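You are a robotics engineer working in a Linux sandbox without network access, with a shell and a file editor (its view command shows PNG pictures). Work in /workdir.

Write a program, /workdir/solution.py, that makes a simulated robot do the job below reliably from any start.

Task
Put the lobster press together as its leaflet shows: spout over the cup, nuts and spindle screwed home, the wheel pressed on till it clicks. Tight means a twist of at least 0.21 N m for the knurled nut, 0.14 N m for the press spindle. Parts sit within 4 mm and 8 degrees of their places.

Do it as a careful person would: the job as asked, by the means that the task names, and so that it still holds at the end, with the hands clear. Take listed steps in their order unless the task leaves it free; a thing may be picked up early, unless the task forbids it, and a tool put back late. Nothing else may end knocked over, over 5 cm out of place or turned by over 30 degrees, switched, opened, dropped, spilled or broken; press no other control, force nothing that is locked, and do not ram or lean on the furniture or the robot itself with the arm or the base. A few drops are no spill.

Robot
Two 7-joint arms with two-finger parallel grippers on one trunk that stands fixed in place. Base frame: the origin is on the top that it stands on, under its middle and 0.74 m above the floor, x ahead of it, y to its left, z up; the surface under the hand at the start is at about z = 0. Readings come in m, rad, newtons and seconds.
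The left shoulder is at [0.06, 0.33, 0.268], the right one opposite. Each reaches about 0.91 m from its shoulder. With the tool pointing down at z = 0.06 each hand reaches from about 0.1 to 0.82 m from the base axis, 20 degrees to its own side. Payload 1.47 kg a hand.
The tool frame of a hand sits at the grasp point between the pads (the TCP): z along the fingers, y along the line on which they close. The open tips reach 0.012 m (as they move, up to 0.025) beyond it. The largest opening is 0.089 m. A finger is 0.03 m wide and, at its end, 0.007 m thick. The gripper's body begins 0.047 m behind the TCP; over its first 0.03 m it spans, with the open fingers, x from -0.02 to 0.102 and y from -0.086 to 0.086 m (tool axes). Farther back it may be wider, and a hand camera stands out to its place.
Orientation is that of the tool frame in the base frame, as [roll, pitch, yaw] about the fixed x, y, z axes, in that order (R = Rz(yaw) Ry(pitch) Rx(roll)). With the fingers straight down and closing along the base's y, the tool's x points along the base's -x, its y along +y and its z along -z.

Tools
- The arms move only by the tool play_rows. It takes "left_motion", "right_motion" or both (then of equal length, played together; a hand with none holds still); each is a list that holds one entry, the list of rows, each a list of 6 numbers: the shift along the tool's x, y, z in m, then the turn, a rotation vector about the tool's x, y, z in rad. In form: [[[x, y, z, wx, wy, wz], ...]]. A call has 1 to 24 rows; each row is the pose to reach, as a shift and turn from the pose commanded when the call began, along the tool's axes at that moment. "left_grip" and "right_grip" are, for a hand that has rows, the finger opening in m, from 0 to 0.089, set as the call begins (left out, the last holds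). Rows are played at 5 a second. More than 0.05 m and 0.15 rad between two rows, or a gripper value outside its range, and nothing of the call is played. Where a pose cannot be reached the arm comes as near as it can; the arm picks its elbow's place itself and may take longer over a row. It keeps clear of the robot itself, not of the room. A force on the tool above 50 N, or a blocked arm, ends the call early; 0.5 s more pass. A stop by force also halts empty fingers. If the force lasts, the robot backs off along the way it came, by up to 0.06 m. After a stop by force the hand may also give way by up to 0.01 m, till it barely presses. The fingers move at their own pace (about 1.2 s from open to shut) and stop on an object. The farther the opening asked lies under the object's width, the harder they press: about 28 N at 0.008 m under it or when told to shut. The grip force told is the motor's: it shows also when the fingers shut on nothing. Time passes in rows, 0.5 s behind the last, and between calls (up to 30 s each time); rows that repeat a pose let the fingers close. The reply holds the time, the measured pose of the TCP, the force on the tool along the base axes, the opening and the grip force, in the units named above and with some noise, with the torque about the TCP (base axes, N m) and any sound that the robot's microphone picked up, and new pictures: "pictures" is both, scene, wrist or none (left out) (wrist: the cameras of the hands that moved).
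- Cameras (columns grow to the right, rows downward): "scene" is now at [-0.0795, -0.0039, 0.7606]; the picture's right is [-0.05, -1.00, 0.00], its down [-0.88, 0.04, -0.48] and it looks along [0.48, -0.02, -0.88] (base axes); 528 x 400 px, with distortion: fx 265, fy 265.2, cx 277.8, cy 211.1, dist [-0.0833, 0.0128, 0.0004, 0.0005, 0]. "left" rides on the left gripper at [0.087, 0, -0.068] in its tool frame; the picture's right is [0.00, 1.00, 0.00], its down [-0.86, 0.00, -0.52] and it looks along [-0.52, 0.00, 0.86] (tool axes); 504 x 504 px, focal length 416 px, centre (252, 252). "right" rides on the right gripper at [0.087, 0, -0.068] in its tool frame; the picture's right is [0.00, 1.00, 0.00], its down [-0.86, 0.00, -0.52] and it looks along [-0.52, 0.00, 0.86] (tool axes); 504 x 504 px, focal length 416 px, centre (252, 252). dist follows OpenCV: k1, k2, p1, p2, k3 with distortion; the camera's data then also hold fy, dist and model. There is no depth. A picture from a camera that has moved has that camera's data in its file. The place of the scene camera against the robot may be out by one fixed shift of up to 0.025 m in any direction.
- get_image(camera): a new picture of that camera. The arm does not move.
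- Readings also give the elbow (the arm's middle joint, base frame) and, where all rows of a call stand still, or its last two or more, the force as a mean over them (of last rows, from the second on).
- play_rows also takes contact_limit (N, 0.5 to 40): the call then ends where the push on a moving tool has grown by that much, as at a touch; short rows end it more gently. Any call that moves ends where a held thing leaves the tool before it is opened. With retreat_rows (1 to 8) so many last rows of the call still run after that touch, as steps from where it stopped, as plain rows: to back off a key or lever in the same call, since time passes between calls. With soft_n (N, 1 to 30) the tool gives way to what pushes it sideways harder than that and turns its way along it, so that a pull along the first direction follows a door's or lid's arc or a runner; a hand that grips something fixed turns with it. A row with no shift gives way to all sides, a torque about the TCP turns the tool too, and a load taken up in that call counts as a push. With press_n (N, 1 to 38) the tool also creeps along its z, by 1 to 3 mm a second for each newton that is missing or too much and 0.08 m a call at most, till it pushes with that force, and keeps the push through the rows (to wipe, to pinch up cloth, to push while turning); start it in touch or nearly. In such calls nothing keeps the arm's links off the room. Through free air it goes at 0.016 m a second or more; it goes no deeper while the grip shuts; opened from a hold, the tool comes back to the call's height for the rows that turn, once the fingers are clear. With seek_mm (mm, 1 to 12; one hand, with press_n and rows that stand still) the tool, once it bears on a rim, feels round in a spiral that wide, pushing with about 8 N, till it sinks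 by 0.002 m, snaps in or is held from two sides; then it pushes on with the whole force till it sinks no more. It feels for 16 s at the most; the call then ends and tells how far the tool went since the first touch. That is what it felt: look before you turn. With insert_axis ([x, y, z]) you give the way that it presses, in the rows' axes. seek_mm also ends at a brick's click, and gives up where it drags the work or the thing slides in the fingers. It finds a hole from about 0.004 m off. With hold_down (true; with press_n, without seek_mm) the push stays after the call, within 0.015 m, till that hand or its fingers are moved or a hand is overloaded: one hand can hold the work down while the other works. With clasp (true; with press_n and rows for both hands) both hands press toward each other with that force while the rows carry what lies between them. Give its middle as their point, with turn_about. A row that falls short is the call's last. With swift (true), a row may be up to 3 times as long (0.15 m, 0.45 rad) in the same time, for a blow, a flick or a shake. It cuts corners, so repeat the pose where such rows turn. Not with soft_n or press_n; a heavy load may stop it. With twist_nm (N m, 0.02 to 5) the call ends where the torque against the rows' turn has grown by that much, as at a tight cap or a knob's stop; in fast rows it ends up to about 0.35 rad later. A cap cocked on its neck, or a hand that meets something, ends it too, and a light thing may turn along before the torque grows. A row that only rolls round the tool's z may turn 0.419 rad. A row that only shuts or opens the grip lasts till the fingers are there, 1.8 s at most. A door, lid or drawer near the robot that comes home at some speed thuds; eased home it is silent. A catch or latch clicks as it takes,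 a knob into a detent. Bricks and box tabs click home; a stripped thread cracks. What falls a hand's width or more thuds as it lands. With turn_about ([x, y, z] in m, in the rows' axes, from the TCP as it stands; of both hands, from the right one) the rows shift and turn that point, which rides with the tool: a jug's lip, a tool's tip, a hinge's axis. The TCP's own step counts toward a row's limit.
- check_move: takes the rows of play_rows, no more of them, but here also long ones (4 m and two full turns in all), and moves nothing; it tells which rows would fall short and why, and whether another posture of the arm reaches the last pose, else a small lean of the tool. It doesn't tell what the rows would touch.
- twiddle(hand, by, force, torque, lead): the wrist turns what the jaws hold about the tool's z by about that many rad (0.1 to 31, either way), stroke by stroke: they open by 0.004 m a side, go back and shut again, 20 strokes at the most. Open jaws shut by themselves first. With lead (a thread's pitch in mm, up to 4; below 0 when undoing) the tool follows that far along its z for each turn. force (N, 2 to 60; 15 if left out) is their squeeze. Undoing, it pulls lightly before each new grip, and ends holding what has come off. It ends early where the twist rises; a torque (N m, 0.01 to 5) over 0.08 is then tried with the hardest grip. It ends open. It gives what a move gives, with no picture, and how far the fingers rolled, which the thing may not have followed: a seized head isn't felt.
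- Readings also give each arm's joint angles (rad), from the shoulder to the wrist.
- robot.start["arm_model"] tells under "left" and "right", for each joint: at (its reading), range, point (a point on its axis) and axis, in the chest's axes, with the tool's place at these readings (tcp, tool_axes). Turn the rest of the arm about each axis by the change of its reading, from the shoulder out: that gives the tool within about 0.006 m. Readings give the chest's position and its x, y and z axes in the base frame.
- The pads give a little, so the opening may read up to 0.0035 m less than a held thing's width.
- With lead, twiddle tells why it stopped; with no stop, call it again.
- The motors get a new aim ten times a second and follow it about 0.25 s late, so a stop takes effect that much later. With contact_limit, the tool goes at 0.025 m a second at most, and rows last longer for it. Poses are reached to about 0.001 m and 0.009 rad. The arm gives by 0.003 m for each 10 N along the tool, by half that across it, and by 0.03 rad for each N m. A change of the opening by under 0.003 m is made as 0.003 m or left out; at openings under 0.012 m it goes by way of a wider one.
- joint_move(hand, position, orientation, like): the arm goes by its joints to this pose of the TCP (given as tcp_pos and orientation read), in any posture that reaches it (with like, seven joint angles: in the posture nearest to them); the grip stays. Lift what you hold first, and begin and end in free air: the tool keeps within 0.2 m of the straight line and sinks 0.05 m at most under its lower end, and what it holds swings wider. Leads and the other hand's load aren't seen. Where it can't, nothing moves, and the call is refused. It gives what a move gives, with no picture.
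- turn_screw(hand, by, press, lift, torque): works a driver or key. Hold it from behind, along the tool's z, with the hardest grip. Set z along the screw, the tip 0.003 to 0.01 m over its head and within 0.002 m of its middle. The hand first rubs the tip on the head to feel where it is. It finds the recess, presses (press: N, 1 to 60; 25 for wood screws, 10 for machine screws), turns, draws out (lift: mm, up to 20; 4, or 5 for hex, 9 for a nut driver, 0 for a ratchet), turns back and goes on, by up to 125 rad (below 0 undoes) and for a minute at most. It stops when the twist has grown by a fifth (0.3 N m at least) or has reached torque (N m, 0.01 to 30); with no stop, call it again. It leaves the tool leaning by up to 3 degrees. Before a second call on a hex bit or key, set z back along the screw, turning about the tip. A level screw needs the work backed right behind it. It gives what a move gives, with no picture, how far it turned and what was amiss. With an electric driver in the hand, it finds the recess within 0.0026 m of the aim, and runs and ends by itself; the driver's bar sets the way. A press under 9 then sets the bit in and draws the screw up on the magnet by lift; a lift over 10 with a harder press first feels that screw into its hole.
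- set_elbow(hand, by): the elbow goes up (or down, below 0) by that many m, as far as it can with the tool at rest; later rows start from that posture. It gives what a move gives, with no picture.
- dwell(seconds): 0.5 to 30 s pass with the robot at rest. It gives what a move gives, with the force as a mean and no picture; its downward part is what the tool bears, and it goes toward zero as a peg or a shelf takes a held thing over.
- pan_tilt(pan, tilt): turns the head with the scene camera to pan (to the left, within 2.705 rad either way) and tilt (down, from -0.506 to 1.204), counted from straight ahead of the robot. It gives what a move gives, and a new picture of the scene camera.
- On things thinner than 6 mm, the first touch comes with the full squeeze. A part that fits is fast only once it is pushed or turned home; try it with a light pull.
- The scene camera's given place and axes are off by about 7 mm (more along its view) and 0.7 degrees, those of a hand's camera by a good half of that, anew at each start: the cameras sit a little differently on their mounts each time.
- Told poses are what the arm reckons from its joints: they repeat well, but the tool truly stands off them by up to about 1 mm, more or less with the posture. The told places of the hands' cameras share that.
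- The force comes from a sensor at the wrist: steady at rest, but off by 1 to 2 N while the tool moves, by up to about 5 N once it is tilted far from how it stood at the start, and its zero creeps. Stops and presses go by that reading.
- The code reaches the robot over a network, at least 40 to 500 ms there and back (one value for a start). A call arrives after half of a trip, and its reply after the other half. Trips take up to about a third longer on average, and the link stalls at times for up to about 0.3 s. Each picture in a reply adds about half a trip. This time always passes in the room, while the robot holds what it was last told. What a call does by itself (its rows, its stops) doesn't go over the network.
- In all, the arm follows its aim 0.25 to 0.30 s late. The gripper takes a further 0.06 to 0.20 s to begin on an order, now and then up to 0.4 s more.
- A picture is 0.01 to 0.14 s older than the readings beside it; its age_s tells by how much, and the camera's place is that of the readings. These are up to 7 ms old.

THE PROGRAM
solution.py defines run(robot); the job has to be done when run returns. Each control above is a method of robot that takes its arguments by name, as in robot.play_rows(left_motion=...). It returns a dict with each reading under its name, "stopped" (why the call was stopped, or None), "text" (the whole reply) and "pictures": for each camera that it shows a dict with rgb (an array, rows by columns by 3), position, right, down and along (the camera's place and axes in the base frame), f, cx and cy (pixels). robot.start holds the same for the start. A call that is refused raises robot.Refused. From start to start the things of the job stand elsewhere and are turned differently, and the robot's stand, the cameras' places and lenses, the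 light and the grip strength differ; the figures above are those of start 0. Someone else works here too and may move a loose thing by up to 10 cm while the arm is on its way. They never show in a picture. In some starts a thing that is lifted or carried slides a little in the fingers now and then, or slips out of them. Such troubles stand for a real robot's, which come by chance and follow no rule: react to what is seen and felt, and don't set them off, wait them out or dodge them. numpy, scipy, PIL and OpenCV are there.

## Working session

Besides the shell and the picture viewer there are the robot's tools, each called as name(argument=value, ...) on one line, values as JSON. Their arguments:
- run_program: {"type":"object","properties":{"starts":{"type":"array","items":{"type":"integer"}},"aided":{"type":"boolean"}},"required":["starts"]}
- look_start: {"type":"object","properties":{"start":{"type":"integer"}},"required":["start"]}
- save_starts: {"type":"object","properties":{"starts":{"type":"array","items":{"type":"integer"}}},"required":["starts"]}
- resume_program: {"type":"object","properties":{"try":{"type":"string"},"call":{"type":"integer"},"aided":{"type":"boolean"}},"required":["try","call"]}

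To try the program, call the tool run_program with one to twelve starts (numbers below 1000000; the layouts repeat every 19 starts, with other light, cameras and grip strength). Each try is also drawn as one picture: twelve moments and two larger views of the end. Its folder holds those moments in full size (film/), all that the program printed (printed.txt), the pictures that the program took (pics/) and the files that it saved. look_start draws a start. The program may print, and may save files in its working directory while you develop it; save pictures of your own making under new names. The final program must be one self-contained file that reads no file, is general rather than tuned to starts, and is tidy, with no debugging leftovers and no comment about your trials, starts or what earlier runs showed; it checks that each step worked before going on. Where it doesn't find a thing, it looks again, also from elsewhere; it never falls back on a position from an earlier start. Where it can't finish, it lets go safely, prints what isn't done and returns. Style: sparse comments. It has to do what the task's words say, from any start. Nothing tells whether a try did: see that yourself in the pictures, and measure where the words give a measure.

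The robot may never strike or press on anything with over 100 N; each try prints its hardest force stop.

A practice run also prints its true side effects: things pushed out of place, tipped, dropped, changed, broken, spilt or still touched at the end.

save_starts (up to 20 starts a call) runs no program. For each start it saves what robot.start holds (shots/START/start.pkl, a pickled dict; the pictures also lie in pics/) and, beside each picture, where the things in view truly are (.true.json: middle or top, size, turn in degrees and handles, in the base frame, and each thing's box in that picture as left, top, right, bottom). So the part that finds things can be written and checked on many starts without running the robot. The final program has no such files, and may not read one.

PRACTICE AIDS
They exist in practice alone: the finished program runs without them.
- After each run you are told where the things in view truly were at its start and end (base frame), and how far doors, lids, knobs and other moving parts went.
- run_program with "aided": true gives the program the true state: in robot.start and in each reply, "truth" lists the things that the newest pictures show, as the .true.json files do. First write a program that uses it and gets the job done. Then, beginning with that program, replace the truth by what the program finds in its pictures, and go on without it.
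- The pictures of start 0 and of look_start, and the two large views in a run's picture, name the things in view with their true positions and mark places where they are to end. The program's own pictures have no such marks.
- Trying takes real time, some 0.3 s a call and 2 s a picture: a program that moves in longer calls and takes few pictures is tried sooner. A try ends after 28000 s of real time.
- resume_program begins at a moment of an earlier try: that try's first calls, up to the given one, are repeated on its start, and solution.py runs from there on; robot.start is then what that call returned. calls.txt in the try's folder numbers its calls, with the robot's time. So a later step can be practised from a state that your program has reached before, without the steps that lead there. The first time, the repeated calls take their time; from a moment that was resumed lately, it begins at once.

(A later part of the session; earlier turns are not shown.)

View /workdir/runs/037_start121/film.png

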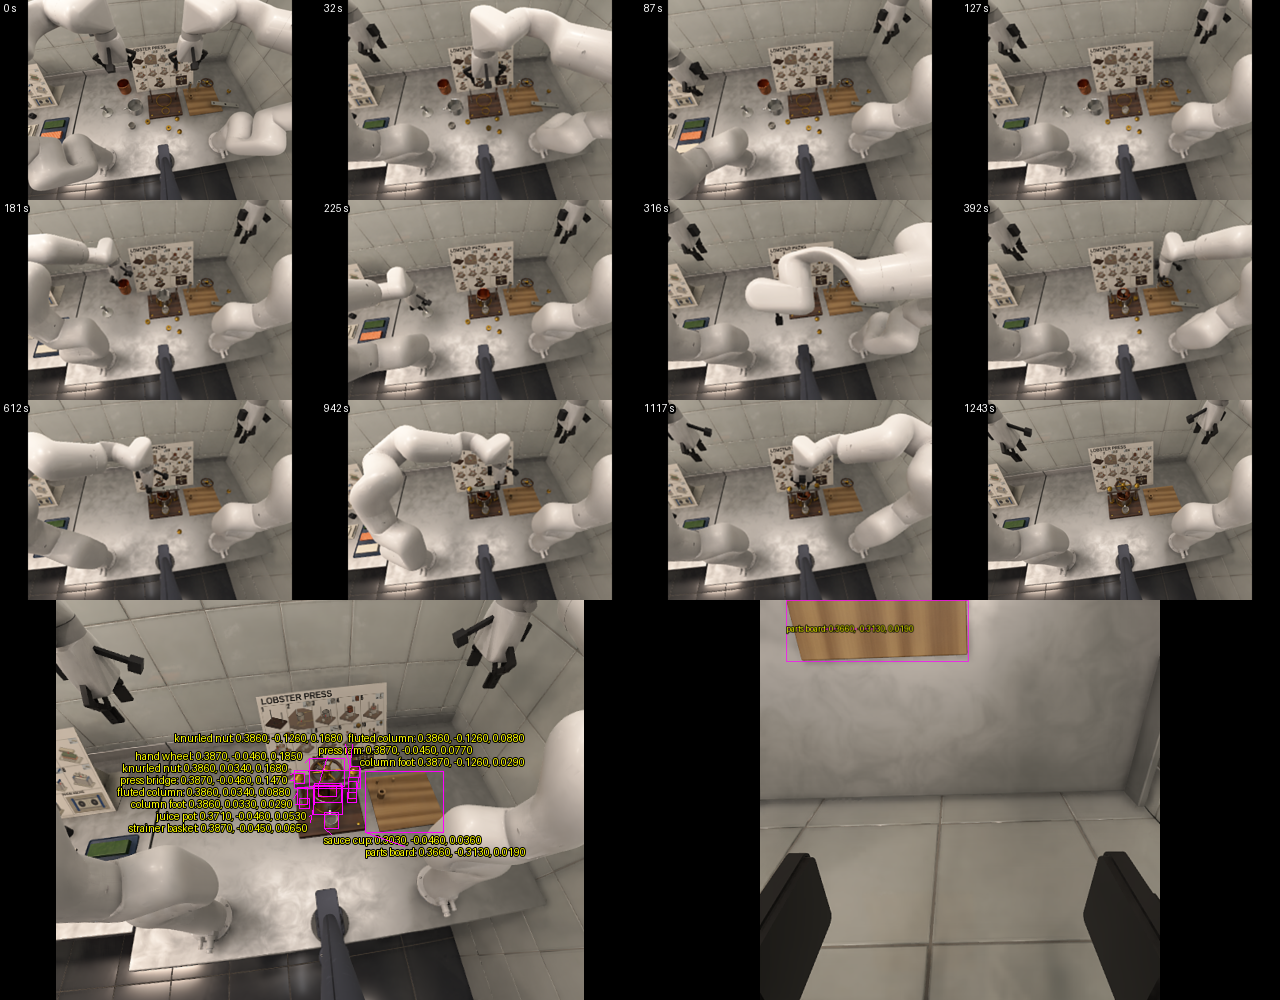

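run_program(starts=[132,133,134,135,136,137,138,139,140,141,142,143], aided=false)

```text
start 132: the program ran to its end; ended at 1342 s after 471 calls; force stops 0; side effects: none; picture: runs/038_start132/film.png
truly, at the start (base frame, m): juice pot middle [0.42, 0.052, 0.033], turned -17.0 degrees; strainer basket middle [0.282, 0.165, 0.041], turned -16.0 degrees; press ram middle [0.08, 0.111, 0.049], turned -116.0 degrees; sauce cup middle [0.266, 0.068, 0.016], turned -96.0 degrees; column foot middle [0.611, -0.369, 0.009], turned 89.0 degrees; fluted column middle [0.452, -0.304, 0.058], turned -87.0 degrees; column foot middle [0.217, -0.126, 0.009], turned -107.0 degrees; fluted column middle [0.454, -0.364, 0.058], turned -87.0 degrees; press bridge middle [0.212, -0.454, 0.014], turned 34.0 degrees; knurled nut middle [0.3, -0.23, 0.013], turned 172.0 degrees; knurled nut middle [0.413, -0.404, 0.021], turned 72.0 degrees; press spindle middle [0.457, -0.114, 0.029], turned 172.0 degrees; hand wheel middle [0.471, -0.529, 0.015], turned 138.0 degrees; lobster press leaflet middle [0.618, -0.058, 0.133], turned -90.0 degrees; parts board middle [0.375, -0.388, 0.019], turned -87.0 degrees
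truly, at the end (base frame, m): juice pot middle [0.371, -0.096, 0.053], turned -92.0 degrees; strainer basket middle [0.386, -0.096, 0.065], turned 2.0 degrees; press ram middle [0.386, -0.097, 0.077], turned -116.0 degrees; sauce cup middle [0.304, -0.096, 0.036], turned -55.0 degrees; column foot middle [0.386, -0.176, 0.029], turned 139.0 degrees; fluted column middle [0.387, -0.016, 0.088], turned -86.0 degrees; column foot middle [0.386, -0.017, 0.029], turned -118.0 degrees; fluted column middle [0.386, -0.176, 0.088], turned -87.0 degrees; press bridge middle [0.387, -0.096, 0.147], turned 90.0 degrees; knurled nut middle [0.386, -0.176, 0.168], turned 145.0 degrees; knurled nut middle [0.386, -0.016, 0.168], turned 36.0 degrees; press spindle middle [0.387, -0.096, 0.157], turned 125.0 degrees; hand wheel middle [0.387, -0.096, 0.185], turned 150.0 degrees; parts board middle [0.375, -0.388, 0.019], turned -87.0 degrees
The cup: is no longer where it was.
The basket: slipped out of the fingers.
The nut: slipped out of the fingers.
The press is put together.

start 133: the program ran to its end; ended at 1393 s after 417 calls; force stops 0; side effects: none; picture: runs/038_start133/film.png
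truly, at the start (base frame, m): juice pot middle [0.39, 0.245, 0.033], turned -28.0 degrees; strainer basket middle [0.463, 0.413, 0.041], turned -158.0 degrees; press ram middle [0.278, 0.39, 0.049], turned -132.0 degrees; sauce cup middle [0.149, 0.093, 0.016], turned 6.0 degrees; column foot middle [0.392, -0.283, 0.017], turned -138.0 degrees; fluted column middle [0.415, -0.142, 0.058], turned -91.0 degrees; column foot middle [0.219, 0.099, 0.009], turned 83.0 degrees; fluted column middle [0.413, -0.202, 0.058], turned -91.0 degrees; press bridge middle [0.173, -0.17, 0.009], turned -85.0 degrees; knurled nut middle [0.253, -0.055, 0.013], turned 127.0 degrees; knurled nut middle [0.55, -0.223, 0.013], turned 85.0 degrees; press spindle middle [0.468, -0.053, 0.029], turned -169.0 degrees; hand wheel middle [0.268, -0.368, 0.015], turned -25.0 degrees; parts board middle [0.333, -0.22, 0.019], turned -91.0 degrees; lobster press leaflet middle [0.619, 0.095, 0.133], turned -87.0 degrees
truly, at the end (base frame, m): juice pot middle [0.372, 0.055, 0.053], turned -91.0 degrees; strainer basket middle [0.386, 0.054, 0.065], turned -178.0 degrees; press ram middle [0.386, 0.054, 0.077], turned -132.0 degrees; sauce cup middle [0.303, 0.055, 0.036], turned 47.0 degrees; column foot middle [0.386, 0.135, 0.029], turned 22.0 degrees; fluted column middle [0.386, 0.134, 0.088], turned -91.0 degrees; column foot middle [0.386, -0.027, 0.029], turned 82.0 degrees; fluted column middle [0.386, -0.027, 0.088], turned -91.0 degrees; press bridge middle [0.386, 0.054, 0.147], turned -90.0 degrees; knurled nut middle [0.386, -0.026, 0.168], turned 104.0 degrees; knurled nut middle [0.386, 0.134, 0.168], turned 64.0 degrees; press spindle middle [0.386, 0.054, 0.157],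 turned -116.0 degrees; hand wheel middle [0.386, 0.054, 0.185], turned -28.0 degrees
The press is put together.

start 134: the program ran to its end; ended at 1194 s after 417 calls; force stops 0; side effects: none; picture: runs/038_start134/film.png
truly, at the start (base frame, m): juice pot middle [0.37, 0.354, 0.033], turned 92.0 degrees; strainer basket middle [0.345, 0.499, 0.041], turned 14.0 degrees; press ram middle [0.221, 0.169, 0.049], turned -122.0 degrees; sauce cup middle [0.144, 0.012, 0.016], turned 171.0 degrees; column foot middle [0.225, 0.074, 0.009], turned -71.0 degrees; fluted column middle [0.446, -0.078, 0.058], turned -90.0 degrees; column foot middle [0.212, -0.089, 0.009], turned 171.0 degrees; fluted column middle [0.446, -0.138, 0.058], turned -90.0 degrees; press bridge middle [0.19, -0.243, 0.009], turned -93.0 degrees; knurled nut middle [0.357, -0.193, 0.021], turned -101.0 degrees; knurled nut middle [0.328, -0.036, 0.018], turned 100.0 degrees; press spindle middle [0.529, -0.265, 0.013], turned -147.0 degrees; hand wheel middle [0.367, -0.348, 0.014], turned -155.0 degrees; parts board middle [0.366, -0.158, 0.019], turned -90.0 degrees; lobster press leaflet middle [0.62, 0.104, 0.133], turned -90.0 degrees
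truly, at the end (base frame, m): juice pot middle [0.372, 0.104, 0.053], turned -91.0 degrees; strainer basket middle [0.387, 0.104, 0.065], turned 13.0 degrees; press ram middle [0.386, 0.105, 0.077], turned -121.0 degrees; sauce cup middle [0.305, 0.104, 0.036], turned -169.0 degrees; column foot middle [0.385, 0.184, 0.029], turned -171.0 degrees; fluted column middle [0.386, 0.025, 0.088], turned -91.0 degrees; column foot middle [0.386, 0.025, 0.029], turned -69.0 degrees; fluted column middle [0.386, 0.184, 0.088], turned -60.0 degrees; press bridge middle [0.386, 0.104, 0.147], turned -91.0 degrees; knurled nut middle [0.386, 0.184, 0.168], turned -122.0 degrees; knurled nut middle [0.386, 0.024, 0.168], turned 74.0 degrees; press spindle middle [0.386, 0.104, 0.157], turned -100.0 degrees; hand wheel middle [0.386, 0.104, 0.185], turned -150.0 degrees; parts board middle [0.366, -0.158, 0.019], turned -90.0 degrees
The press is put together.

start 135: the program ran to its end; ended at 1354 s after 452 calls; force stops 0; side effects: none; picture: runs/038_start135/film.png
truly, at the start (base frame, m): juice pot middle [0.419, 0.02, 0.033], turned -164.0 degrees; strainer basket middle [0.285, 0.235, 0.041], turned -96.0 degrees; press ram middle [0.217, -0.044, 0.049], turned 152.0 degrees; sauce cup middle [0.099, 0.031, 0.016], turned 161.0 degrees; column foot middle [0.468, -0.321, 0.009], turned -98.0 degrees; fluted column middle [0.446, -0.378, 0.058], turned -90.0 degrees; column foot middle [0.187, -0.168, 0.009], turned 0.0 degrees; fluted column middle [0.446, -0.438, 0.058], turned -90.0 degrees; knurled nut middle [0.47, -0.263, 0.013], turned 177.0 degrees; knurled nut middle [0.313, -0.612, 0.013], turned 172.0 degrees; hand wheel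 middle [0.483, -0.536, 0.02], turned 165.0 degrees; parts board middle [0.366, -0.458, 0.019], turned -90.0 degrees; lobster press leaflet middle [0.611, -0.247, 0.133], turned -90.0 degrees
truly, at the end (base frame, m): juice pot middle [0.372, -0.197, 0.053], turned -90.0 degrees; strainer basket middle [0.387, -0.196, 0.065], turned -86.0 degrees; press ram middle [0.386, -0.197, 0.077], turned 153.0 degrees; sauce cup middle [0.305, -0.197, 0.036], turned 141.0 degrees; column foot middle [0.387, -0.276, 0.029], turned -167.0 degrees; fluted column middle [0.386, -0.116, 0.088], turned -89.0 degrees; column foot middle [0.386, -0.117, 0.029], turned 1.0 degrees; fluted column middle [0.386, -0.276, 0.088], turned -90.0 degrees; press bridge middle [0.387, -0.197, 0.147], turned -90.0 degrees; knurled nut middle [0.386, -0.276, 0.168], turned 154.0 degrees; knurled nut middle [0.386, -0.116, 0.168], turned 139.0 degrees; press spindle middle [0.387, -0.197, 0.157], turned -12.0 degrees; hand wheel middle [0.387, -0.197, 0.185], turned 150.0 degrees; parts board middle [0.366, -0.458, 0.019], turned -90.0 degrees; spinach layer middle [0.314, 0.54, 0.013], turned -90.0 degrees
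The foot: the foot had to be set down elsewhere first.
The press is put together.

start 136: the program ran to its end; ended at 1309 s after 419 calls; force stops 0; side effects: none; picture: runs/038_start136/film.png
truly, at the start (base frame, m): juice pot middle [0.191, 0.04, 0.033], turned 84.0 degrees; strainer basket middle [0.564, 0.328, 0.041], turned -130.0 degrees; press ram middle [0.294, 0.277, 0.049], turned -8.0 degrees; sauce cup middle [0.278, 0.19, 0.016], turned 154.0 degrees; column foot middle [0.412, 0.194, 0.009], turned 35.0 degrees; fluted column middle [0.446, -0.128, 0.058], turned -90.0 degrees; column foot middle [0.219, -0.076, 0.009], turned 97.0 degrees; fluted column middle [0.446, -0.188, 0.058], turned -90.0 degrees; press bridge middle [0.28, -0.208, 0.017], turned -90.0 degrees; knurled nut middle [0.404, -0.373, 0.013], turned -22.0 degrees; knurled nut middle [0.352, -0.25, 0.021], turned 90.0 degrees; press spindle middle [0.182, -0.207, 0.029], turned -60.0 degrees; hand wheel middle [0.485, -0.279, 0.02], turned 83.0 degrees; lobster press leaflet middle [0.615, 0.027, 0.133], turned -86.0 degrees; parts board middle [0.366, -0.208, 0.019], turned -90.0 degrees
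truly, at the end (base frame, m): juice pot middle [0.371, 0.054, 0.053], turned -90.0 degrees; strainer basket middle [0.386, 0.054, 0.065], turned -131.0 degrees; press ram middle [0.387, 0.055, 0.077], turned -8.0 degrees; sauce cup middle [0.304, 0.055, 0.036], turned -146.0 degrees; column foot middle [0.386, 0.134, 0.029], turned 35.0 degrees; fluted column middle [0.386, 0.134, 0.088], turned -90.0 degrees; column foot middle [0.385, -0.026, 0.029], turned -124.0 degrees; fluted column middle [0.387, -0.026, 0.088], turned -91.0 degrees; press bridge middle [0.386, 0.054, 0.147], turned -90.0 degrees; knurled nut middle [0.386, 0.134, 0.168], turned -44.0 degrees; knurled nut middle [0.386, -0.026, 0.168], turned 87.0 degrees; press spindle middle [0.386, 0.054, 0.157], turned -126.0 degrees; hand wheel middle [0.386, 0.054, 0.185], turned 90.0 degrees; parts board middle [0.366, -0.208, 0.019], turned -90.0 degrees
The nut: is no longer where it was.
The press is put together.

start 137: the program ran to its end; ended at 1278 s after 445 calls; force stops 0; side effects: none; picture: runs/038_start137/film.png
truly, at the start (base frame, m): juice pot middle [0.351, 0.14, 0.033], turned 13.0 degrees; strainer basket middle [0.499, 0.331, 0.041], turned 79.0 degrees; press ram middle [0.19, -0.07, 0.049], turned -10.0 degrees; sauce cup middle [0.118, 0.195, 0.016], turned 47.0 degrees; column foot middle [0.203, -0.187, 0.009], turned 35.0 degrees; fluted column middle [0.446, -0.228, 0.058], turned -90.0 degrees; column foot middle [0.14, -0.208, 0.009], turned -113.0 degrees; fluted column middle [0.446, -0.288, 0.058], turned -90.0 degrees; press bridge middle [0.28, -0.308, 0.017], turned -90.0 degrees; knurled nut middle [0.393, -0.178, 0.013],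 turned -76.0 degrees; knurled nut middle [0.289, -0.457, 0.013], turned 94.0 degrees; press spindle middle [0.388, -0.228, 0.038], turned -90.0 degrees; hand wheel middle [0.418, -0.363, 0.022], turned -90.0 degrees; parts board middle [0.366, -0.308, 0.019], turned -90.0 degrees; lobster press leaflet middle [0.596, -0.016, 0.133], turned -89.0 degrees
truly, at the end (base frame, m): juice pot middle [0.372, -0.045, 0.053], turned -90.0 degrees; strainer basket middle [0.386, -0.046, 0.065], turned 75.0 degrees; press ram middle [0.387, -0.047, 0.077], turned -10.0 degrees; sauce cup middle [0.304, -0.046, 0.036], turned 108.0 degrees; column foot middle [0.387, 0.034, 0.029], turned 35.0 degrees; fluted column middle [0.386, 0.034, 0.088], turned -90.0 degrees; column foot middle [0.387, -0.126, 0.029], turned 47.0 degrees; fluted column middle [0.386, -0.126, 0.088], turned -96.0 degrees; press bridge middle [0.386, -0.046, 0.147], turned -90.0 degrees; knurled nut middle [0.386, -0.126, 0.168], turned -99.0 degrees; knurled nut middle [0.386, 0.034, 0.168], turned 72.0 degrees; press spindle middle [0.386, -0.046, 0.157], turned -116.0 degrees; hand wheel middle [0.386, -0.046, 0.185], turned -90.0 degrees; parts board middle [0.366, -0.308, 0.019], turned -90.0 degrees
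The basket: slipped out of the fingers.
The press is put together.

start 138: the program ran to its end; ended at 1248 s after 435 calls; force stops 0; side effects: none; picture: runs/038_start138/film.png
truly, at the start (base frame, m): juice pot middle [0.429, -0.01, 0.033], turned -72.0 degrees; strainer basket middle [0.348, 0.153, 0.041], turned 45.0 degrees; press ram middle [0.231, -0.111, 0.049], turned -124.0 degrees; sauce cup middle [0.175, -0.019, 0.016], turned 162.0 degrees; column foot middle [0.454, -0.343, 0.013], turned 122.0 degrees; fluted column middle [0.461, -0.393, 0.058], turned -93.0 degrees; column foot middle [0.26, -0.656, 0.009], turned -148.0 degrees; fluted column middle [0.458, -0.453, 0.058], turned -93.0 degrees; knurled nut middle [0.299, -0.503, 0.021], turned -53.0 degrees; press spindle middle [0.224, -0.202, 0.029], turned 144.0 degrees; hand wheel middle [0.49, -0.577, 0.02], turned -115.0 degrees; lobster press leaflet middle [0.621, -0.156, 0.133], turned -90.0 degrees; parts board middle [0.377, -0.469, 0.019], turned -93.0 degrees
truly, at the end (base frame, m): juice pot middle [0.371, -0.196, 0.053], turned -91.0 degrees; strainer basket middle [0.386, -0.197, 0.065], turned 74.0 degrees; press ram middle [0.387, -0.197, 0.077], turned -124.0 degrees; sauce cup middle [0.304, -0.196, 0.036], turned 121.0 degrees; column foot middle [0.386, -0.276, 0.029], turned -45.0 degrees; fluted column middle [0.386, -0.116, 0.088], turned -93.0 degrees; column foot middle [0.385, -0.116, 0.029], turned -79.0 degrees; fluted column middle [0.386, -0.276, 0.088], turned -103.0 degrees; press bridge middle [0.386, -0.196, 0.147], turned -90.0 degrees; knurled nut middle [0.386, -0.276, 0.168], turned -146.0 degrees; knurled nut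 middle [0.386, -0.116, 0.168], turned -75.0 degrees; press spindle middle [0.386, -0.196, 0.157], turned 123.0 degrees; hand wheel middle [0.386, -0.196, 0.185], turned -89.0 degrees; parts board middle [0.377, -0.469, 0.019], turned -93.0 degrees; spinach layer middle [0.314, 0.54, 0.013], turned -90.0 degrees
The foot: the foot had to be set down elsewhere first.
The press is put together.

start 139: the program ran to its end; ended at 1337 s after 435 calls; force stops 0; side effects: none; picture: runs/038_start139/film.png
truly, at the start (base frame, m): juice pot middle [0.428, 0.181, 0.033], turned 95.0 degrees; strainer basket middle [0.503, 0.389, 0.041], turned -150.0 degrees; press ram middle [0.246, 0.208, 0.049], turned -46.0 degrees; sauce cup middle [0.157, -0.034, 0.016], turned 68.0 degrees; column foot middle [0.148, 0.08, 0.009], turned -90.0 degrees; fluted column middle [0.446, -0.178, 0.058], turned -90.0 degrees; column foot middle [0.45, -0.125, 0.009], turned 167.0 degrees; fluted column middle [0.446, -0.238, 0.058], turned -90.0 degrees; press bridge middle [0.218, -0.305, 0.014], turned 64.0 degrees; knurled nut middle [0.297, -0.443, 0.013], turned -123.0 degrees; knurled nut middle [0.172, -0.153, 0.013], turned 13.0 degrees; press spindle middle [0.224, 0.107, 0.029], turned -147.0 degrees; hand wheel middle [0.418, -0.313, 0.022], turned -90.0 degrees; lobster press leaflet middle [0.616, -0.002, 0.133], turned -92.0 degrees; parts board middle [0.366, -0.258, 0.019], turned -90.0 degrees
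truly, at the end (base frame, m): juice pot middle [0.371, 0.004, 0.053], turned -90.0 degrees; strainer basket middle [0.387, 0.003, 0.065], turned 150.0 degrees; press ram middle [0.386, 0.004, 0.077], turned -46.0 degrees; sauce cup middle [0.303, 0.004, 0.036], turned 47.0 degrees; column foot middle [0.386, 0.084, 0.029], turned 59.0 degrees; fluted column middle [0.385, 0.084, 0.088], turned -90.0 degrees; column foot middle [0.387, -0.076, 0.029], turned -53.0 degrees; fluted column middle [0.386, -0.076, 0.088], turned -91.0 degrees; press bridge middle [0.386, 0.004, 0.147], turned 90.0 degrees; knurled nut middle [0.386, -0.076, 0.168], turned -147.0 degrees; knurled nut middle [0.386, 0.084, 0.168], turned -39.0 degrees; press spindle middle [0.386, 0.004, 0.157], turned -72.0 degrees; hand wheel middle [0.386, 0.004, 0.185], turned -90.0 degrees; parts board middle [0.366, -0.258, 0.019], turned -90.0 degrees
The foot: the foot had to be set down elsewhere first.
The press is put together.

start 140: the program ran to its end; ended at 1242 s after 413 calls; force stops 0; side effects: none; picture: runs/038_start140/film.png
truly, at the start (base frame, m): juice pot middle [0.352, 0.158, 0.033], turned -173.0 degrees; strainer basket middle [0.529, 0.218, 0.041], turned -80.0 degrees; press ram middle [0.357, 0.338, 0.049], turned 87.0 degrees; sauce cup middle [0.236, 0.173, 0.016], turned -66.0 degrees; column foot middle [0.191, -0.049, 0.009], turned 27.0 degrees; fluted column middle [0.446, -0.232, 0.058], turned -90.0 degrees; column foot middle [0.251, 0.075, 0.009], turned -151.0 degrees; fluted column middle [0.446, -0.292, 0.058], turned -90.0 degrees; press bridge middle [0.297, -0.452, 0.015], turned 78.0 degrees; knurled nut middle [0.159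, -0.11, 0.013], turned 159.0 degrees; knurled nut middle [0.244, -0.112, 0.013], turned 49.0 degrees; press spindle middle [0.39, -0.512, 0.029], turned 105.0 degrees; hand wheel middle [0.507, -0.393, 0.015], turned 98.0 degrees; lobster press leaflet middle [0.597, -0.071, 0.133], turned -88.0 degrees; parts board middle [0.366, -0.312, 0.019], turned -90.0 degrees
truly, at the end (base frame, m): juice pot middle [0.371, -0.046, 0.053], turned -91.0 degrees; strainer basket middle [0.387, -0.046, 0.065], turned -80.0 degrees; press ram middle [0.387, -0.046, 0.077], turned 87.0 degrees; sauce cup middle [0.304, -0.047, 0.036], turned -76.0 degrees; column foot middle [0.386, 0.035, 0.029], turned 147.0 degrees; fluted column middle [0.385, 0.034, 0.088], turned -89.0 degrees; column foot middle [0.386, -0.126, 0.029], turned -71.0 degrees; fluted column middle [0.387, -0.126, 0.088], turned -89.0 degrees; press bridge middle [0.386, -0.045, 0.147], turned 90.0 degrees; knurled nut middle [0.386, -0.126, 0.168], turned 145.0 degrees; knurled nut middle [0.386, 0.034, 0.168], turned 28.0 degrees; press spindle middle [0.386, -0.045, 0.157], turned 67.0 degrees; hand wheel middle [0.386, -0.045, 0.185], turned 90.0 degrees; parts board middle [0.366, -0.312, 0.019], turned -90.0 degrees
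The press is put together.

start 141: the program ran to its end; ended at 1251 s after 441 calls; force stops 0; side effects: none; picture: runs/038_start141/film.png
truly, at the start (base frame, m): juice pot middle [0.348, 0.274, 0.033], turned 18.0 degrees; strainer basket middle [0.352, 0.436, 0.041], turned -67.0 degrees; press ram middle [0.218, 0.399, 0.049], turned 106.0 degrees; sauce cup middle [0.126, 0.214, 0.016], turned 148.0 degrees; column foot middle [0.122, -0.095, 0.009], turned 87.0 degrees; fluted column middle [0.396, -0.078, 0.058], turned -90.0 degrees; column foot middle [0.321, -0.021, 0.009], turned -77.0 degrees; fluted column middle [0.396, -0.138, 0.058], turned -90.0 degrees; press bridge middle [0.164, -0.252, 0.009], turned -75.0 degrees; knurled nut middle [0.132, 0.049, 0.013], turned 166.0 degrees; knurled nut middle [0.278, -0.329, 0.013], turned -172.0 degrees; press spindle middle [0.188, 0.074, 0.029], turned -27.0 degrees; hand wheel middle [0.393, -0.234, 0.022], turned 112.0 degrees; parts board middle [0.316, -0.158, 0.019], turned -90.0 degrees; lobster press leaflet middle [0.557, 0.073, 0.133], turned -89.0 degrees
truly, at the end (base frame, m): juice pot middle [0.322, 0.104, 0.053], turned -89.0 degrees; strainer basket middle [0.336, 0.104, 0.065], turned -82.0 degrees; press ram middle [0.336, 0.104, 0.077], turned 147.0 degrees; sauce cup middle [0.253, 0.104, 0.036], turned 128.0 degrees; column foot middle [0.336, 0.184, 0.029], turned 117.0 degrees; fluted column middle [0.336, 0.184, 0.088], turned -90.0 degrees; column foot middle [0.336, 0.023, 0.029], turned 173.0 degrees; fluted column middle [0.336, 0.024, 0.088], turned -90.0 degrees; press bridge middle [0.336, 0.104, 0.147], turned 90.0 degrees;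 knurled nut middle [0.336, 0.184, 0.168], turned 146.0 degrees; knurled nut middle [0.336, 0.024, 0.168], turned 115.0 degrees; press spindle middle [0.336, 0.104, 0.157], turned -35.0 degrees; hand wheel middle [0.336, 0.104, 0.185], turned 90.0 degrees
The press is put together.

start 142: the program ran to its end; ended at 1344 s after 457 calls; force stops 0; side effects: none; picture: runs/038_start142/film.png
truly, at the start (base frame, m): juice pot middle [0.372, 0.355, 0.033], turned -131.0 degrees; strainer basket middle [0.233, 0.303, 0.041], turned 0.0 degrees; press ram middle [0.062, 0.111, 0.049], turned 147.0 degrees; sauce cup middle [0.225, 0.215, 0.016], turned -134.0 degrees; fluted column middle [0.346, -0.128, 0.058], turned -90.0 degrees; column foot middle [0.364, -0.021, 0.009], turned -105.0 degrees; fluted column middle [0.346, -0.188, 0.058], turned -90.0 degrees; press bridge middle [0.186, -0.185, 0.017], turned -69.0 degrees; knurled nut middle [0.152, 0.07, 0.013], turned 91.0 degrees; knurled nut middle [0.102, -0.112, 0.013], turned 58.0 degrees; press spindle middle [0.047, -0.22, 0.029], turned 160.0 degrees; hand wheel middle [0.495, -0.302, 0.014], turned 106.0 degrees; lobster press leaflet middle [0.521, 0.013, 0.133], turned -92.0 degrees; parts board middle [0.266, -0.208, 0.019], turned -90.0 degrees
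truly, at the end (base frame, m): juice pot middle [0.271, 0.054, 0.053], turned -90.0 degrees; strainer basket middle [0.286, 0.054, 0.065], turned -1.0 degrees; press ram middle [0.285, 0.055, 0.077], turned 147.0 degrees; sauce cup middle [0.204, 0.054, 0.036], turned -75.0 degrees; column foot middle [0.286, -0.026, 0.029], turned -151.0 degrees; fluted column middle [0.286, 0.134, 0.088], turned -91.0 degrees; column foot middle [0.287, 0.134, 0.029], turned -114.0 degrees; fluted column middle [0.287, -0.026, 0.088], turned -90.0 degrees; press bridge middle [0.286, 0.054, 0.147], turned -91.0 degrees; knurled nut middle [0.286, -0.026, 0.168], turned 70.0 degrees; knurled nut middle [0.286, 0.134, 0.168], turned 24.0 degrees; press spindle middle [0.286, 0.054, 0.157], turned 173.0 degrees; hand wheel middle [0.286, 0.054, 0.185], turned 90.0 degrees
The press is put together.

start 143: the program ran to its end; ended at 1298 s after 444 calls; force stops 0; side effects: none; picture: runs/038_start143/film.png
truly, at the start (base frame, m): juice pot middle [0.444, 0.296, 0.033], turned -69.0 degrees; strainer basket middle [0.474, 0.447, 0.041], turned 81.0 degrees; press ram middle [0.218, 0.422, 0.049], turned 60.0 degrees; sauce cup middle [0.207, 0.229, 0.016], turned -177.0 degrees; column foot middle [0.244, 0.124, 0.009], turned 12.0 degrees; fluted column middle [0.446, -0.078, 0.058], turned -90.0 degrees; column foot middle [0.478, 0.002, 0.009], turned 66.0 degrees; fluted column middle [0.446, -0.138, 0.058], turned -90.0 degrees; press bridge middle [0.221, -0.174, 0.014], turned -127.0 degrees; knurled nut middle [0.279, -0.046, 0.021], turned -150.0 degrees; knurled nut middle [0.326, -0.306, 0.013], turned 155.0 degrees; press spindle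 middle [0.403, -0.125, 0.037], turned -32.0 degrees; hand wheel middle [0.494, -0.252, 0.015], turned 12.0 degrees; parts board middle [0.366, -0.158, 0.019], turned -90.0 degrees; lobster press leaflet middle [0.631, 0.132, 0.133], turned -91.0 degrees
truly, at the end (base frame, m): juice pot middle [0.37, 0.103, 0.053], turned -90.0 degrees; strainer basket middle [0.386, 0.104, 0.065], turned 81.0 degrees; press ram middle [0.386, 0.103, 0.077], turned 60.0 degrees; sauce cup middle [0.304, 0.105, 0.036], turned 173.0 degrees; column foot middle [0.386, 0.185, 0.029], turned -48.0 degrees; fluted column middle [0.387, 0.024, 0.088], turned -90.0 degrees; column foot middle [0.385, 0.024, 0.029], turned -14.0 degrees; fluted column middle [0.386, 0.185, 0.088], turned -90.0 degrees; press bridge middle [0.386, 0.104, 0.147], turned -90.0 degrees; knurled nut middle [0.386, 0.184, 0.168], turned -171.0 degrees; knurled nut middle [0.386, 0.024, 0.168], turned 135.0 degrees; press spindle middle [0.386, 0.104, 0.157], turned -49.0 degrees; hand wheel middle [0.386, 0.104, 0.185], turned 30.0 degrees; parts board middle [0.366, -0.158, 0.019], turned -90.0 degrees
The foot: the foot had to be set down elsewhere first.
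The press is put together.
```

View /workdir/runs/038_start142/film.png

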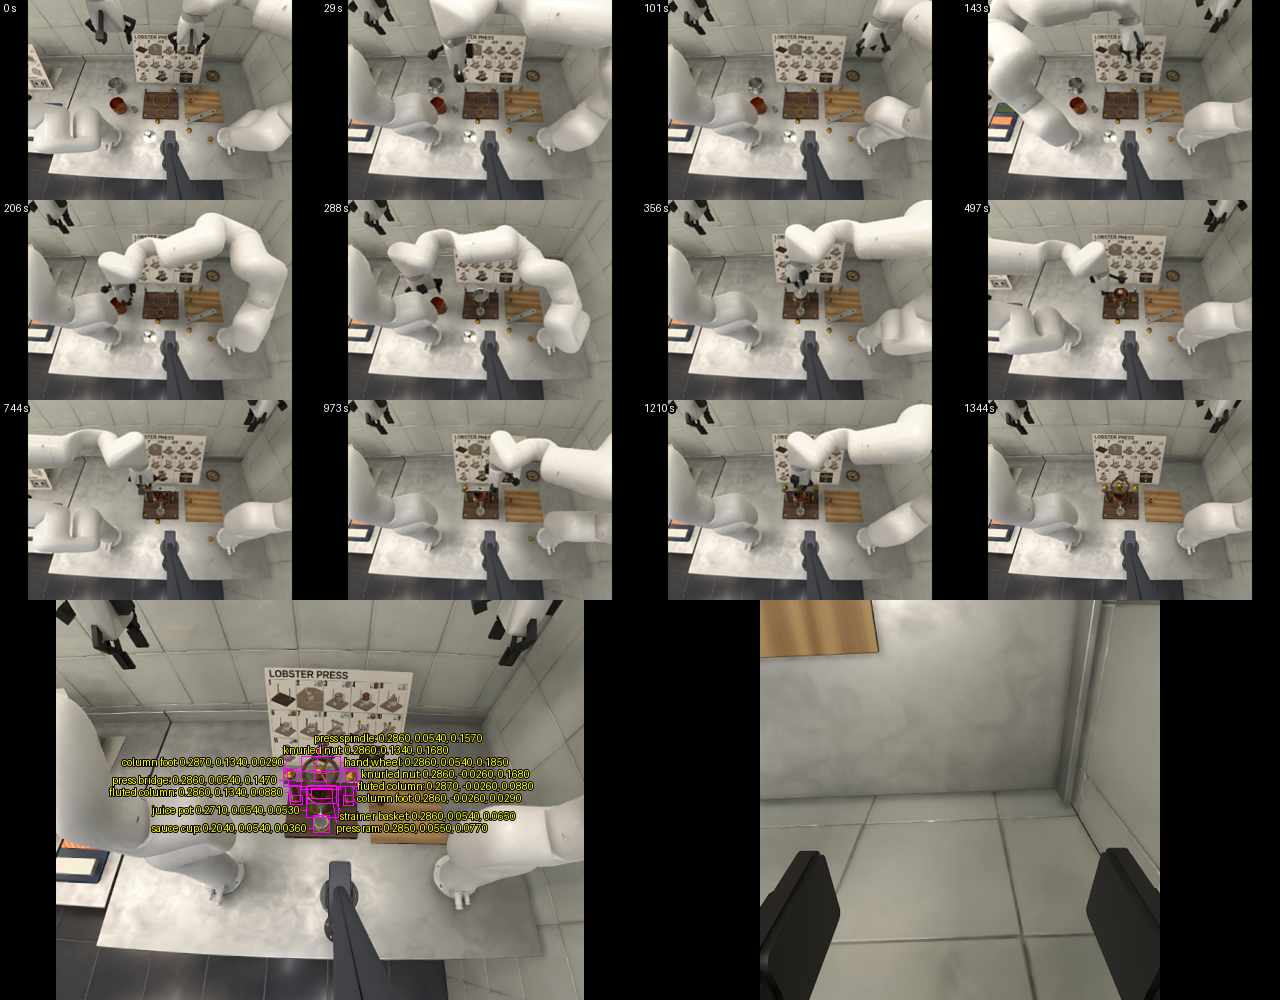

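```bash
cd /workdir && wc -l runs/037_start126/calls.txt && head -5 runs/037_start126/calls.txt | cut -c1-260 && ls runs/037_start126/pics | wc -l && grep -n "set down elsewhere\|slipped out" solution.py
```

```text
683 runs/037_start126/calls.txt
1 0.1 s get_image
2 4.3 s play_rows
3 6.9 s joint_move
4 8.4 s joint_move
5 9.6 s play_rows
226
1066:            raise Lost(held.shape, self.pose(held.middle), "slipped out of the fingers")
2317:            raise Moved(f"the {plan.part.shape.name} had to be set down elsewhere first")
```

View /workdir/runs/037_start126/film.png

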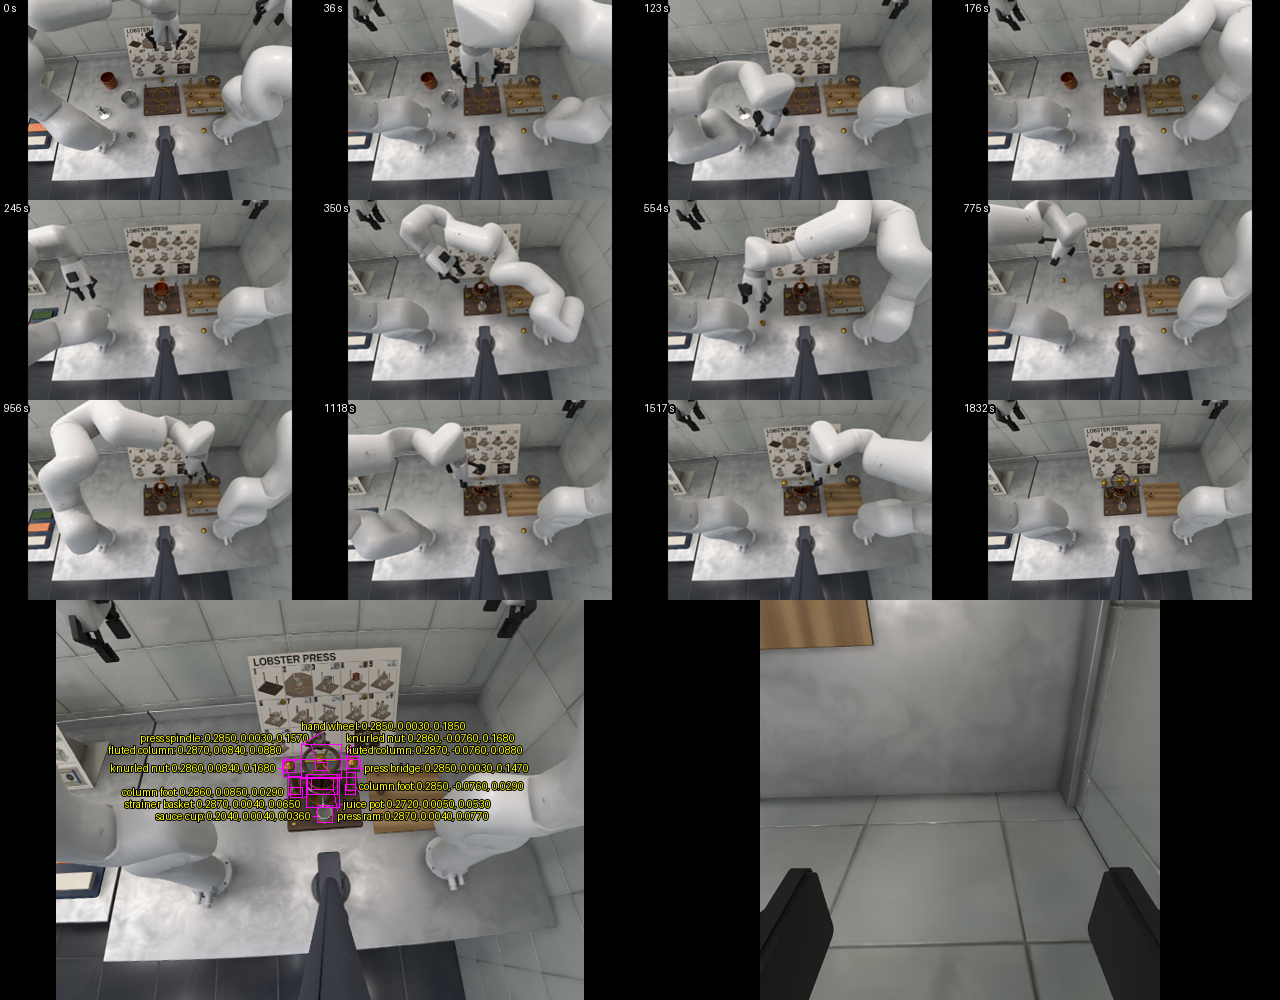

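```bash
cd /workdir && sed -n 2215,2463p solution.py
```

```text
            free_it()
        return above() < max(0.003, lead - 0.03)

    def insert(self, hand, goal, lead, end, opening):
        for _ in range(3):
            end = self.bring(hand, goal, lead, end, opening)
            if self.slide_on(hand, lead, end):
                return
            hand.move(hand.pose.raised(end.p[2] + lead + 0.02 - hand.pose.p[2]), step=0.012)
        raise Setback("doesn't go into its place")

    def let_go(self, hand, opening):
        hand.held = None
        hand.grip(opening)
        hand.move(backed(hand.pose, 0.075), step=0.02)

    def set_down(self, hand, goal, end, opening):
        part = Thing(hand.held.shape, goal)
        end = self.bring(hand, goal, 0.0, end, opening)
        hand.sink(end.p[2] - 0.006, 0.002, 4)
        self.let_go(hand, opening)
        part.restaged = True
        if askew(part):
            self.lost.append(Lost(part.shape, part.middle, "may have toppled"))
        else:
            self.world.loose.append(part)

    def pass_over(self, giver):
        """Has the other hand take the held part by its top."""
        taker, (arrival, grasp, spin) = giver.other, self.planner.meeting(giver)
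        giver.go([arrival])
        giver.settle(giver.arm.tool(arrival[1]))
        self.eyes.check_hold(giver)
        part = Thing(giver.held.shape, giver.pose @ giver.held.pose)
        tool, opening = grasp.on(part.pose, spin), grasp.width + 0.016
        taker.travel(tool.shifted(-PARTING * tool.axis), [tool], grip=opening)
        taker.settle(tool.shifted(-0.022 * tool.axis))
        taker.move(tool, step=0.004, contact_limit=4)
        taker.grip(0.0)
        if abs(taker.gap - grasp.width) < grasp.doubt:
            taker.held, taker.pinch, giver.held = Thing(part.shape, taker.pose.inv() @ part.pose), taker.gap, None
        for hand in sorted(self.hands, key=lambda h: h.held is not None):
            if hand.held is None:
                hand.grip(opening)
            hand.move(hand.pose.shifted(-PARTING * hand.pose.axis), step=0.012)

    def put_aside(self, hand):
        """Sets the held part down on a free spot: as it rests well, or failing that as it hangs."""
        shape, planner = hand.held.shape, self.planner
        grasp = Grasp(0.0, hand.held.pose.inv(), hand.pinch, spins_of(shape))
        hand.other.park()
        for goal in itertools.chain(*planner.rests(hand, shape)):
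            leave = planner.easiest(hand, planner.stances(shape, goal, grasp), hand.pose, hand.other.body(), lead=0.0)[1]
            if leave is not None:
                return self.set_down(hand, goal, grasp.on(goal, leave[0]), leave[1])
        self.lay_down(hand)

    def lay_down(self, hand):
        shape, opening = hand.held.shape, hand.pinch + 0.014
        for spot, yaw in itertools.product(self.planner.free_spots(hand, shape), (0, 1.5, -1.5, 3)):
            end = Pose(spot, tool_down(hand.pose.yaw + math.pi + yaw))
            end = end.raised(spot[2] - hand.outline().at(end).lowest()[0])
            if any(hand.arrivals([end.raised(0.06), end])):
                hand.travel(end.raised(0.06), [end])
                hand.sink(end.p[2] - 0.01, 0.003, 4)
                self.let_go(hand, opening)
                self.lost.append(Lost(shape, spot, "was laid down"))
                return
        raise Setback("can't be put down")

    def shift(self, plan):
        self.take(plan)
        if plan.goal is None:
            self.pass_over(plan.hand)
        else:
            self.set_down(plan.hand, plan.goal, plan.grasp.on(plan.goal, plan.end_spin), plan.release)

    def boxed_in(self):
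        """The parts that the hands will hardly get at once the parts before them are on the press."""
        for i, step in enumerate(STEPS):
            placed = [Thing(s.shape, self.world.base.pose @ s.place) for s in STEPS[:i]]
            loose = [t for t in self.world.loose if any(t.shape is s.shape for s in STEPS[i:])]
            for part in loose:
                near = part.shape is step.shape and placed and self.world.base.distance(part.middle[None])[0] < 0.16
                if near and not any(self.planner.imagining(loose, placed).options(part.shape, part.pose, part, 1.1)):
                    yield part

    def make_room(self):
        for _ in range(6):
            with self.recovering("part beside the press"):
                self.tidy_up()
                plans = (self.planner.staging(part) or self.planner.unblocking(part) for part in self.boxed_in())
                plan = next(filter(None, plans), None)
                if plan is None:
                    return
                self.shift(plan)

    def put(self, step):
        plan, direct = self.choose(step)
        hand = plan.hand
        if not direct:
            self.shift(plan)
            raise Moved(f"the {plan.part.shape.name} had to be set down elsewhere first")
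        self.take(plan)
        goal = hand.site @ step.rest
        end = plan.grasp.on(goal, plan.end_spin)
        try:
            self.insert(hand, goal, step.lead, end, plan.release)
        except Lost as lost:
            if norm((lost.near - goal.p)[:2]) > 0.015:
                raise
        except Setback:
            self.planner.failed.append((hand, end))
            raise
        self.let_go(hand, plan.release)
        self.accept(hand, step)

    def accept(self, hand, step):
        found, goal = self.eyes.inspect(hand, step.shape, step.rest), hand.site @ step.rest
        if found.score < 0.45:
            raise Lost(step.shape, goal.p, "doesn't show in its place")
        if not sits_right(found, goal):
            self.world.loose.append(found)
            raise Moved("doesn't sit right")
        self.seated[step] = Thing(step.shape, self.world.base.pose @ step.rest)
        self.world.placed.append(self.seated[step])

    def reach_over(self, part, tool_in_part, opening):
        """Brings a hand, pointing straight down, to a part that is on the press."""
        grasp = Grasp(0.0, tool_in_part, opening, np.arange(24) * math.tau / 24)
        stances = [(0.0, grasp.on(part.pose, spin), spin, opening) for spin in grasp.spins]
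        rated = [(*self.planner.easiest(h, stances, h.pose, h.other.parked_body()), h) for h in self.hands]
        _, stance, hand = min(rated, key=lambda r: r[0] + 0.6 * r[2].parked)
        if stance is None:
            raise Setback("is out of reach")
        tool = grasp.on(hand.site @ self.world.base.pose.inv() @ part.pose, stance[0])
        self.planner.failed.append((hand, tool))
        hand.other.park()
        hand.travel(tool.raised(0.04), [tool], grip=opening)
        hand.settle(tool.raised(0.018))
        return hand, tool

    def screw_home(self, step):
        part = self.seated[step]
        point, width, past = SCREW_HOLDS[step.shape]
        grip = Pose(vec(*point) * MM + UP * (tip_depth(width * MM) - past * MM), DOWN)
        hand, _ = self.reach_over(part, grip, (width + 14) * MM)
        home, stops = (hand.site @ step.place @ grip).p, []
        hand.sink(home[2] + 0.004, 0.004, 6)
        for height in (0.004, 0.004, *[0.0012] * 5):
            hand.settle(Pose(home + height * UP, swing(hand.pose.axis, -UP) @ hand.pose.R))
            stops.append(hand.act("twiddle", hand=hand.name, by=15.0, lead=THREAD_PITCH, torque=step.torque) or "")
            tight, missed = ["torque" in stop for stop in stops[-2:]] == [True, True], "nothing" in stops[-1]
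            if tight or missed:
                break
        hand.move(hand.pose.raised(0.06), step=0.02, grip=0.07)
        found = self.eyes.inspect(hand, step.shape, step.place)
        if missed and found.score < 0.45:
            self.world.placed.remove(self.seated.pop(step))
            raise Lost(step.shape, home, "has come off")
        if not tight or found.pose.gap_to(hand.site @ step.place)[0] > 0.003:
            raise Setback("isn't screwed home")
        part.pose = self.world.base.pose @ step.place

    def press_home(self, step):
        """Pushes on the hub with the shut fingers until it clicks."""
        part, quiet = self.seated[step], self.seated[step].quiet
        hand, tool = self.reach_over(part, Pose(UP * (0.027 + tip_depth(0)), DOWN), 0.0)
        hand.sink(tool.p[2] - 0.005, 0.002, 4)
        for force in (20, 30, 38):
            if not any(word in " ".join(self.link.sounds[quiet:]) for word in ("snap", "click")):
                hand.play([hand.pose] * 10, press_n=force)
        hand.move(hand.pose.raised(0.06), step=0.02)
        if not any(word in " ".join(self.link.sounds[quiet:]) for word in ("snap", "click")):
            raise Setback("hasn't clicked")

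    def tidy_up(self):
        """Puts down what a hand still holds and looks for what went astray."""
        for hand in self.hands:
            if hand.held is not None:
                self.put_aside(hand)
        while self.lost:
            lost = self.lost.pop()
            self.eyes.search(lost.near, 0.12, {lost.shape: lost.shape.tips}, limit=12)

    @contextmanager
    def recovering(self, name):
        try:
            yield
        except (Setback, ValueError, IndexError) as trouble:
            if isinstance(trouble, Lost):
                name = trouble.shape.name
                self.lost.append(trouble)
            print(f"The {name}: {trouble}.")

    def carry_out(self, step):
        self.planner.forget()
        for _ in range(16):
            with self.recovering(step.shape.name):
                self.tidy_up()
                quiet = len(self.link.sounds)
                if step not in self.seated:
                    self.put(step)
                    self.seated[step].quiet = quiet
                if step.torque:
                    self.screw_home(step)
                elif step.shape is WHEEL:
                    self.press_home(step)
                self.done.append(step)
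                return
        raise Hopeless(f"the {step.shape.name} could not be put in place")

    def review(self):
        """A last look at the two parts that nothing holds in place."""
        hand = min(self.hands, key=lambda h: h.parked)
        for step in STEPS[1::-1]:
            if not sits_right(self.eyes.inspect(hand, step.shape, step.place), hand.site @ step.place, 1.25):
                self.done.remove(step)

    def withdraw(self):
        """Leaves both hands empty and clear of the press."""
        for hand in self.hands:
            with self.recovering("last part"):
                if hand.held is not None:
                    self.put_aside(hand)
            with self.recovering("last part"):
                if hand.held is not None:
                    hand.sink(0.0, 0.005, 4)
                    self.let_go(hand, hand.pinch + 0.014)
            with self.recovering(f"{hand.name} arm"):
                if self.world.base is not None:
                    hand.park()


def run(robot):
    job = Job(robot)
    try:
        job.survey()
        job.make_room()
        for step in STEPS:
            job.carry_out(step)
        with job.recovering("press"):
            job.review()
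    except Hopeless as trouble:
        print(f"Giving up: {trouble}.")
    finally:
        job.withdraw()
    left = [step.shape.name for step in STEPS if step not in job.done]
    print("Not done: " + ", ".join(left) + "." if left else "The press is put together.")
```

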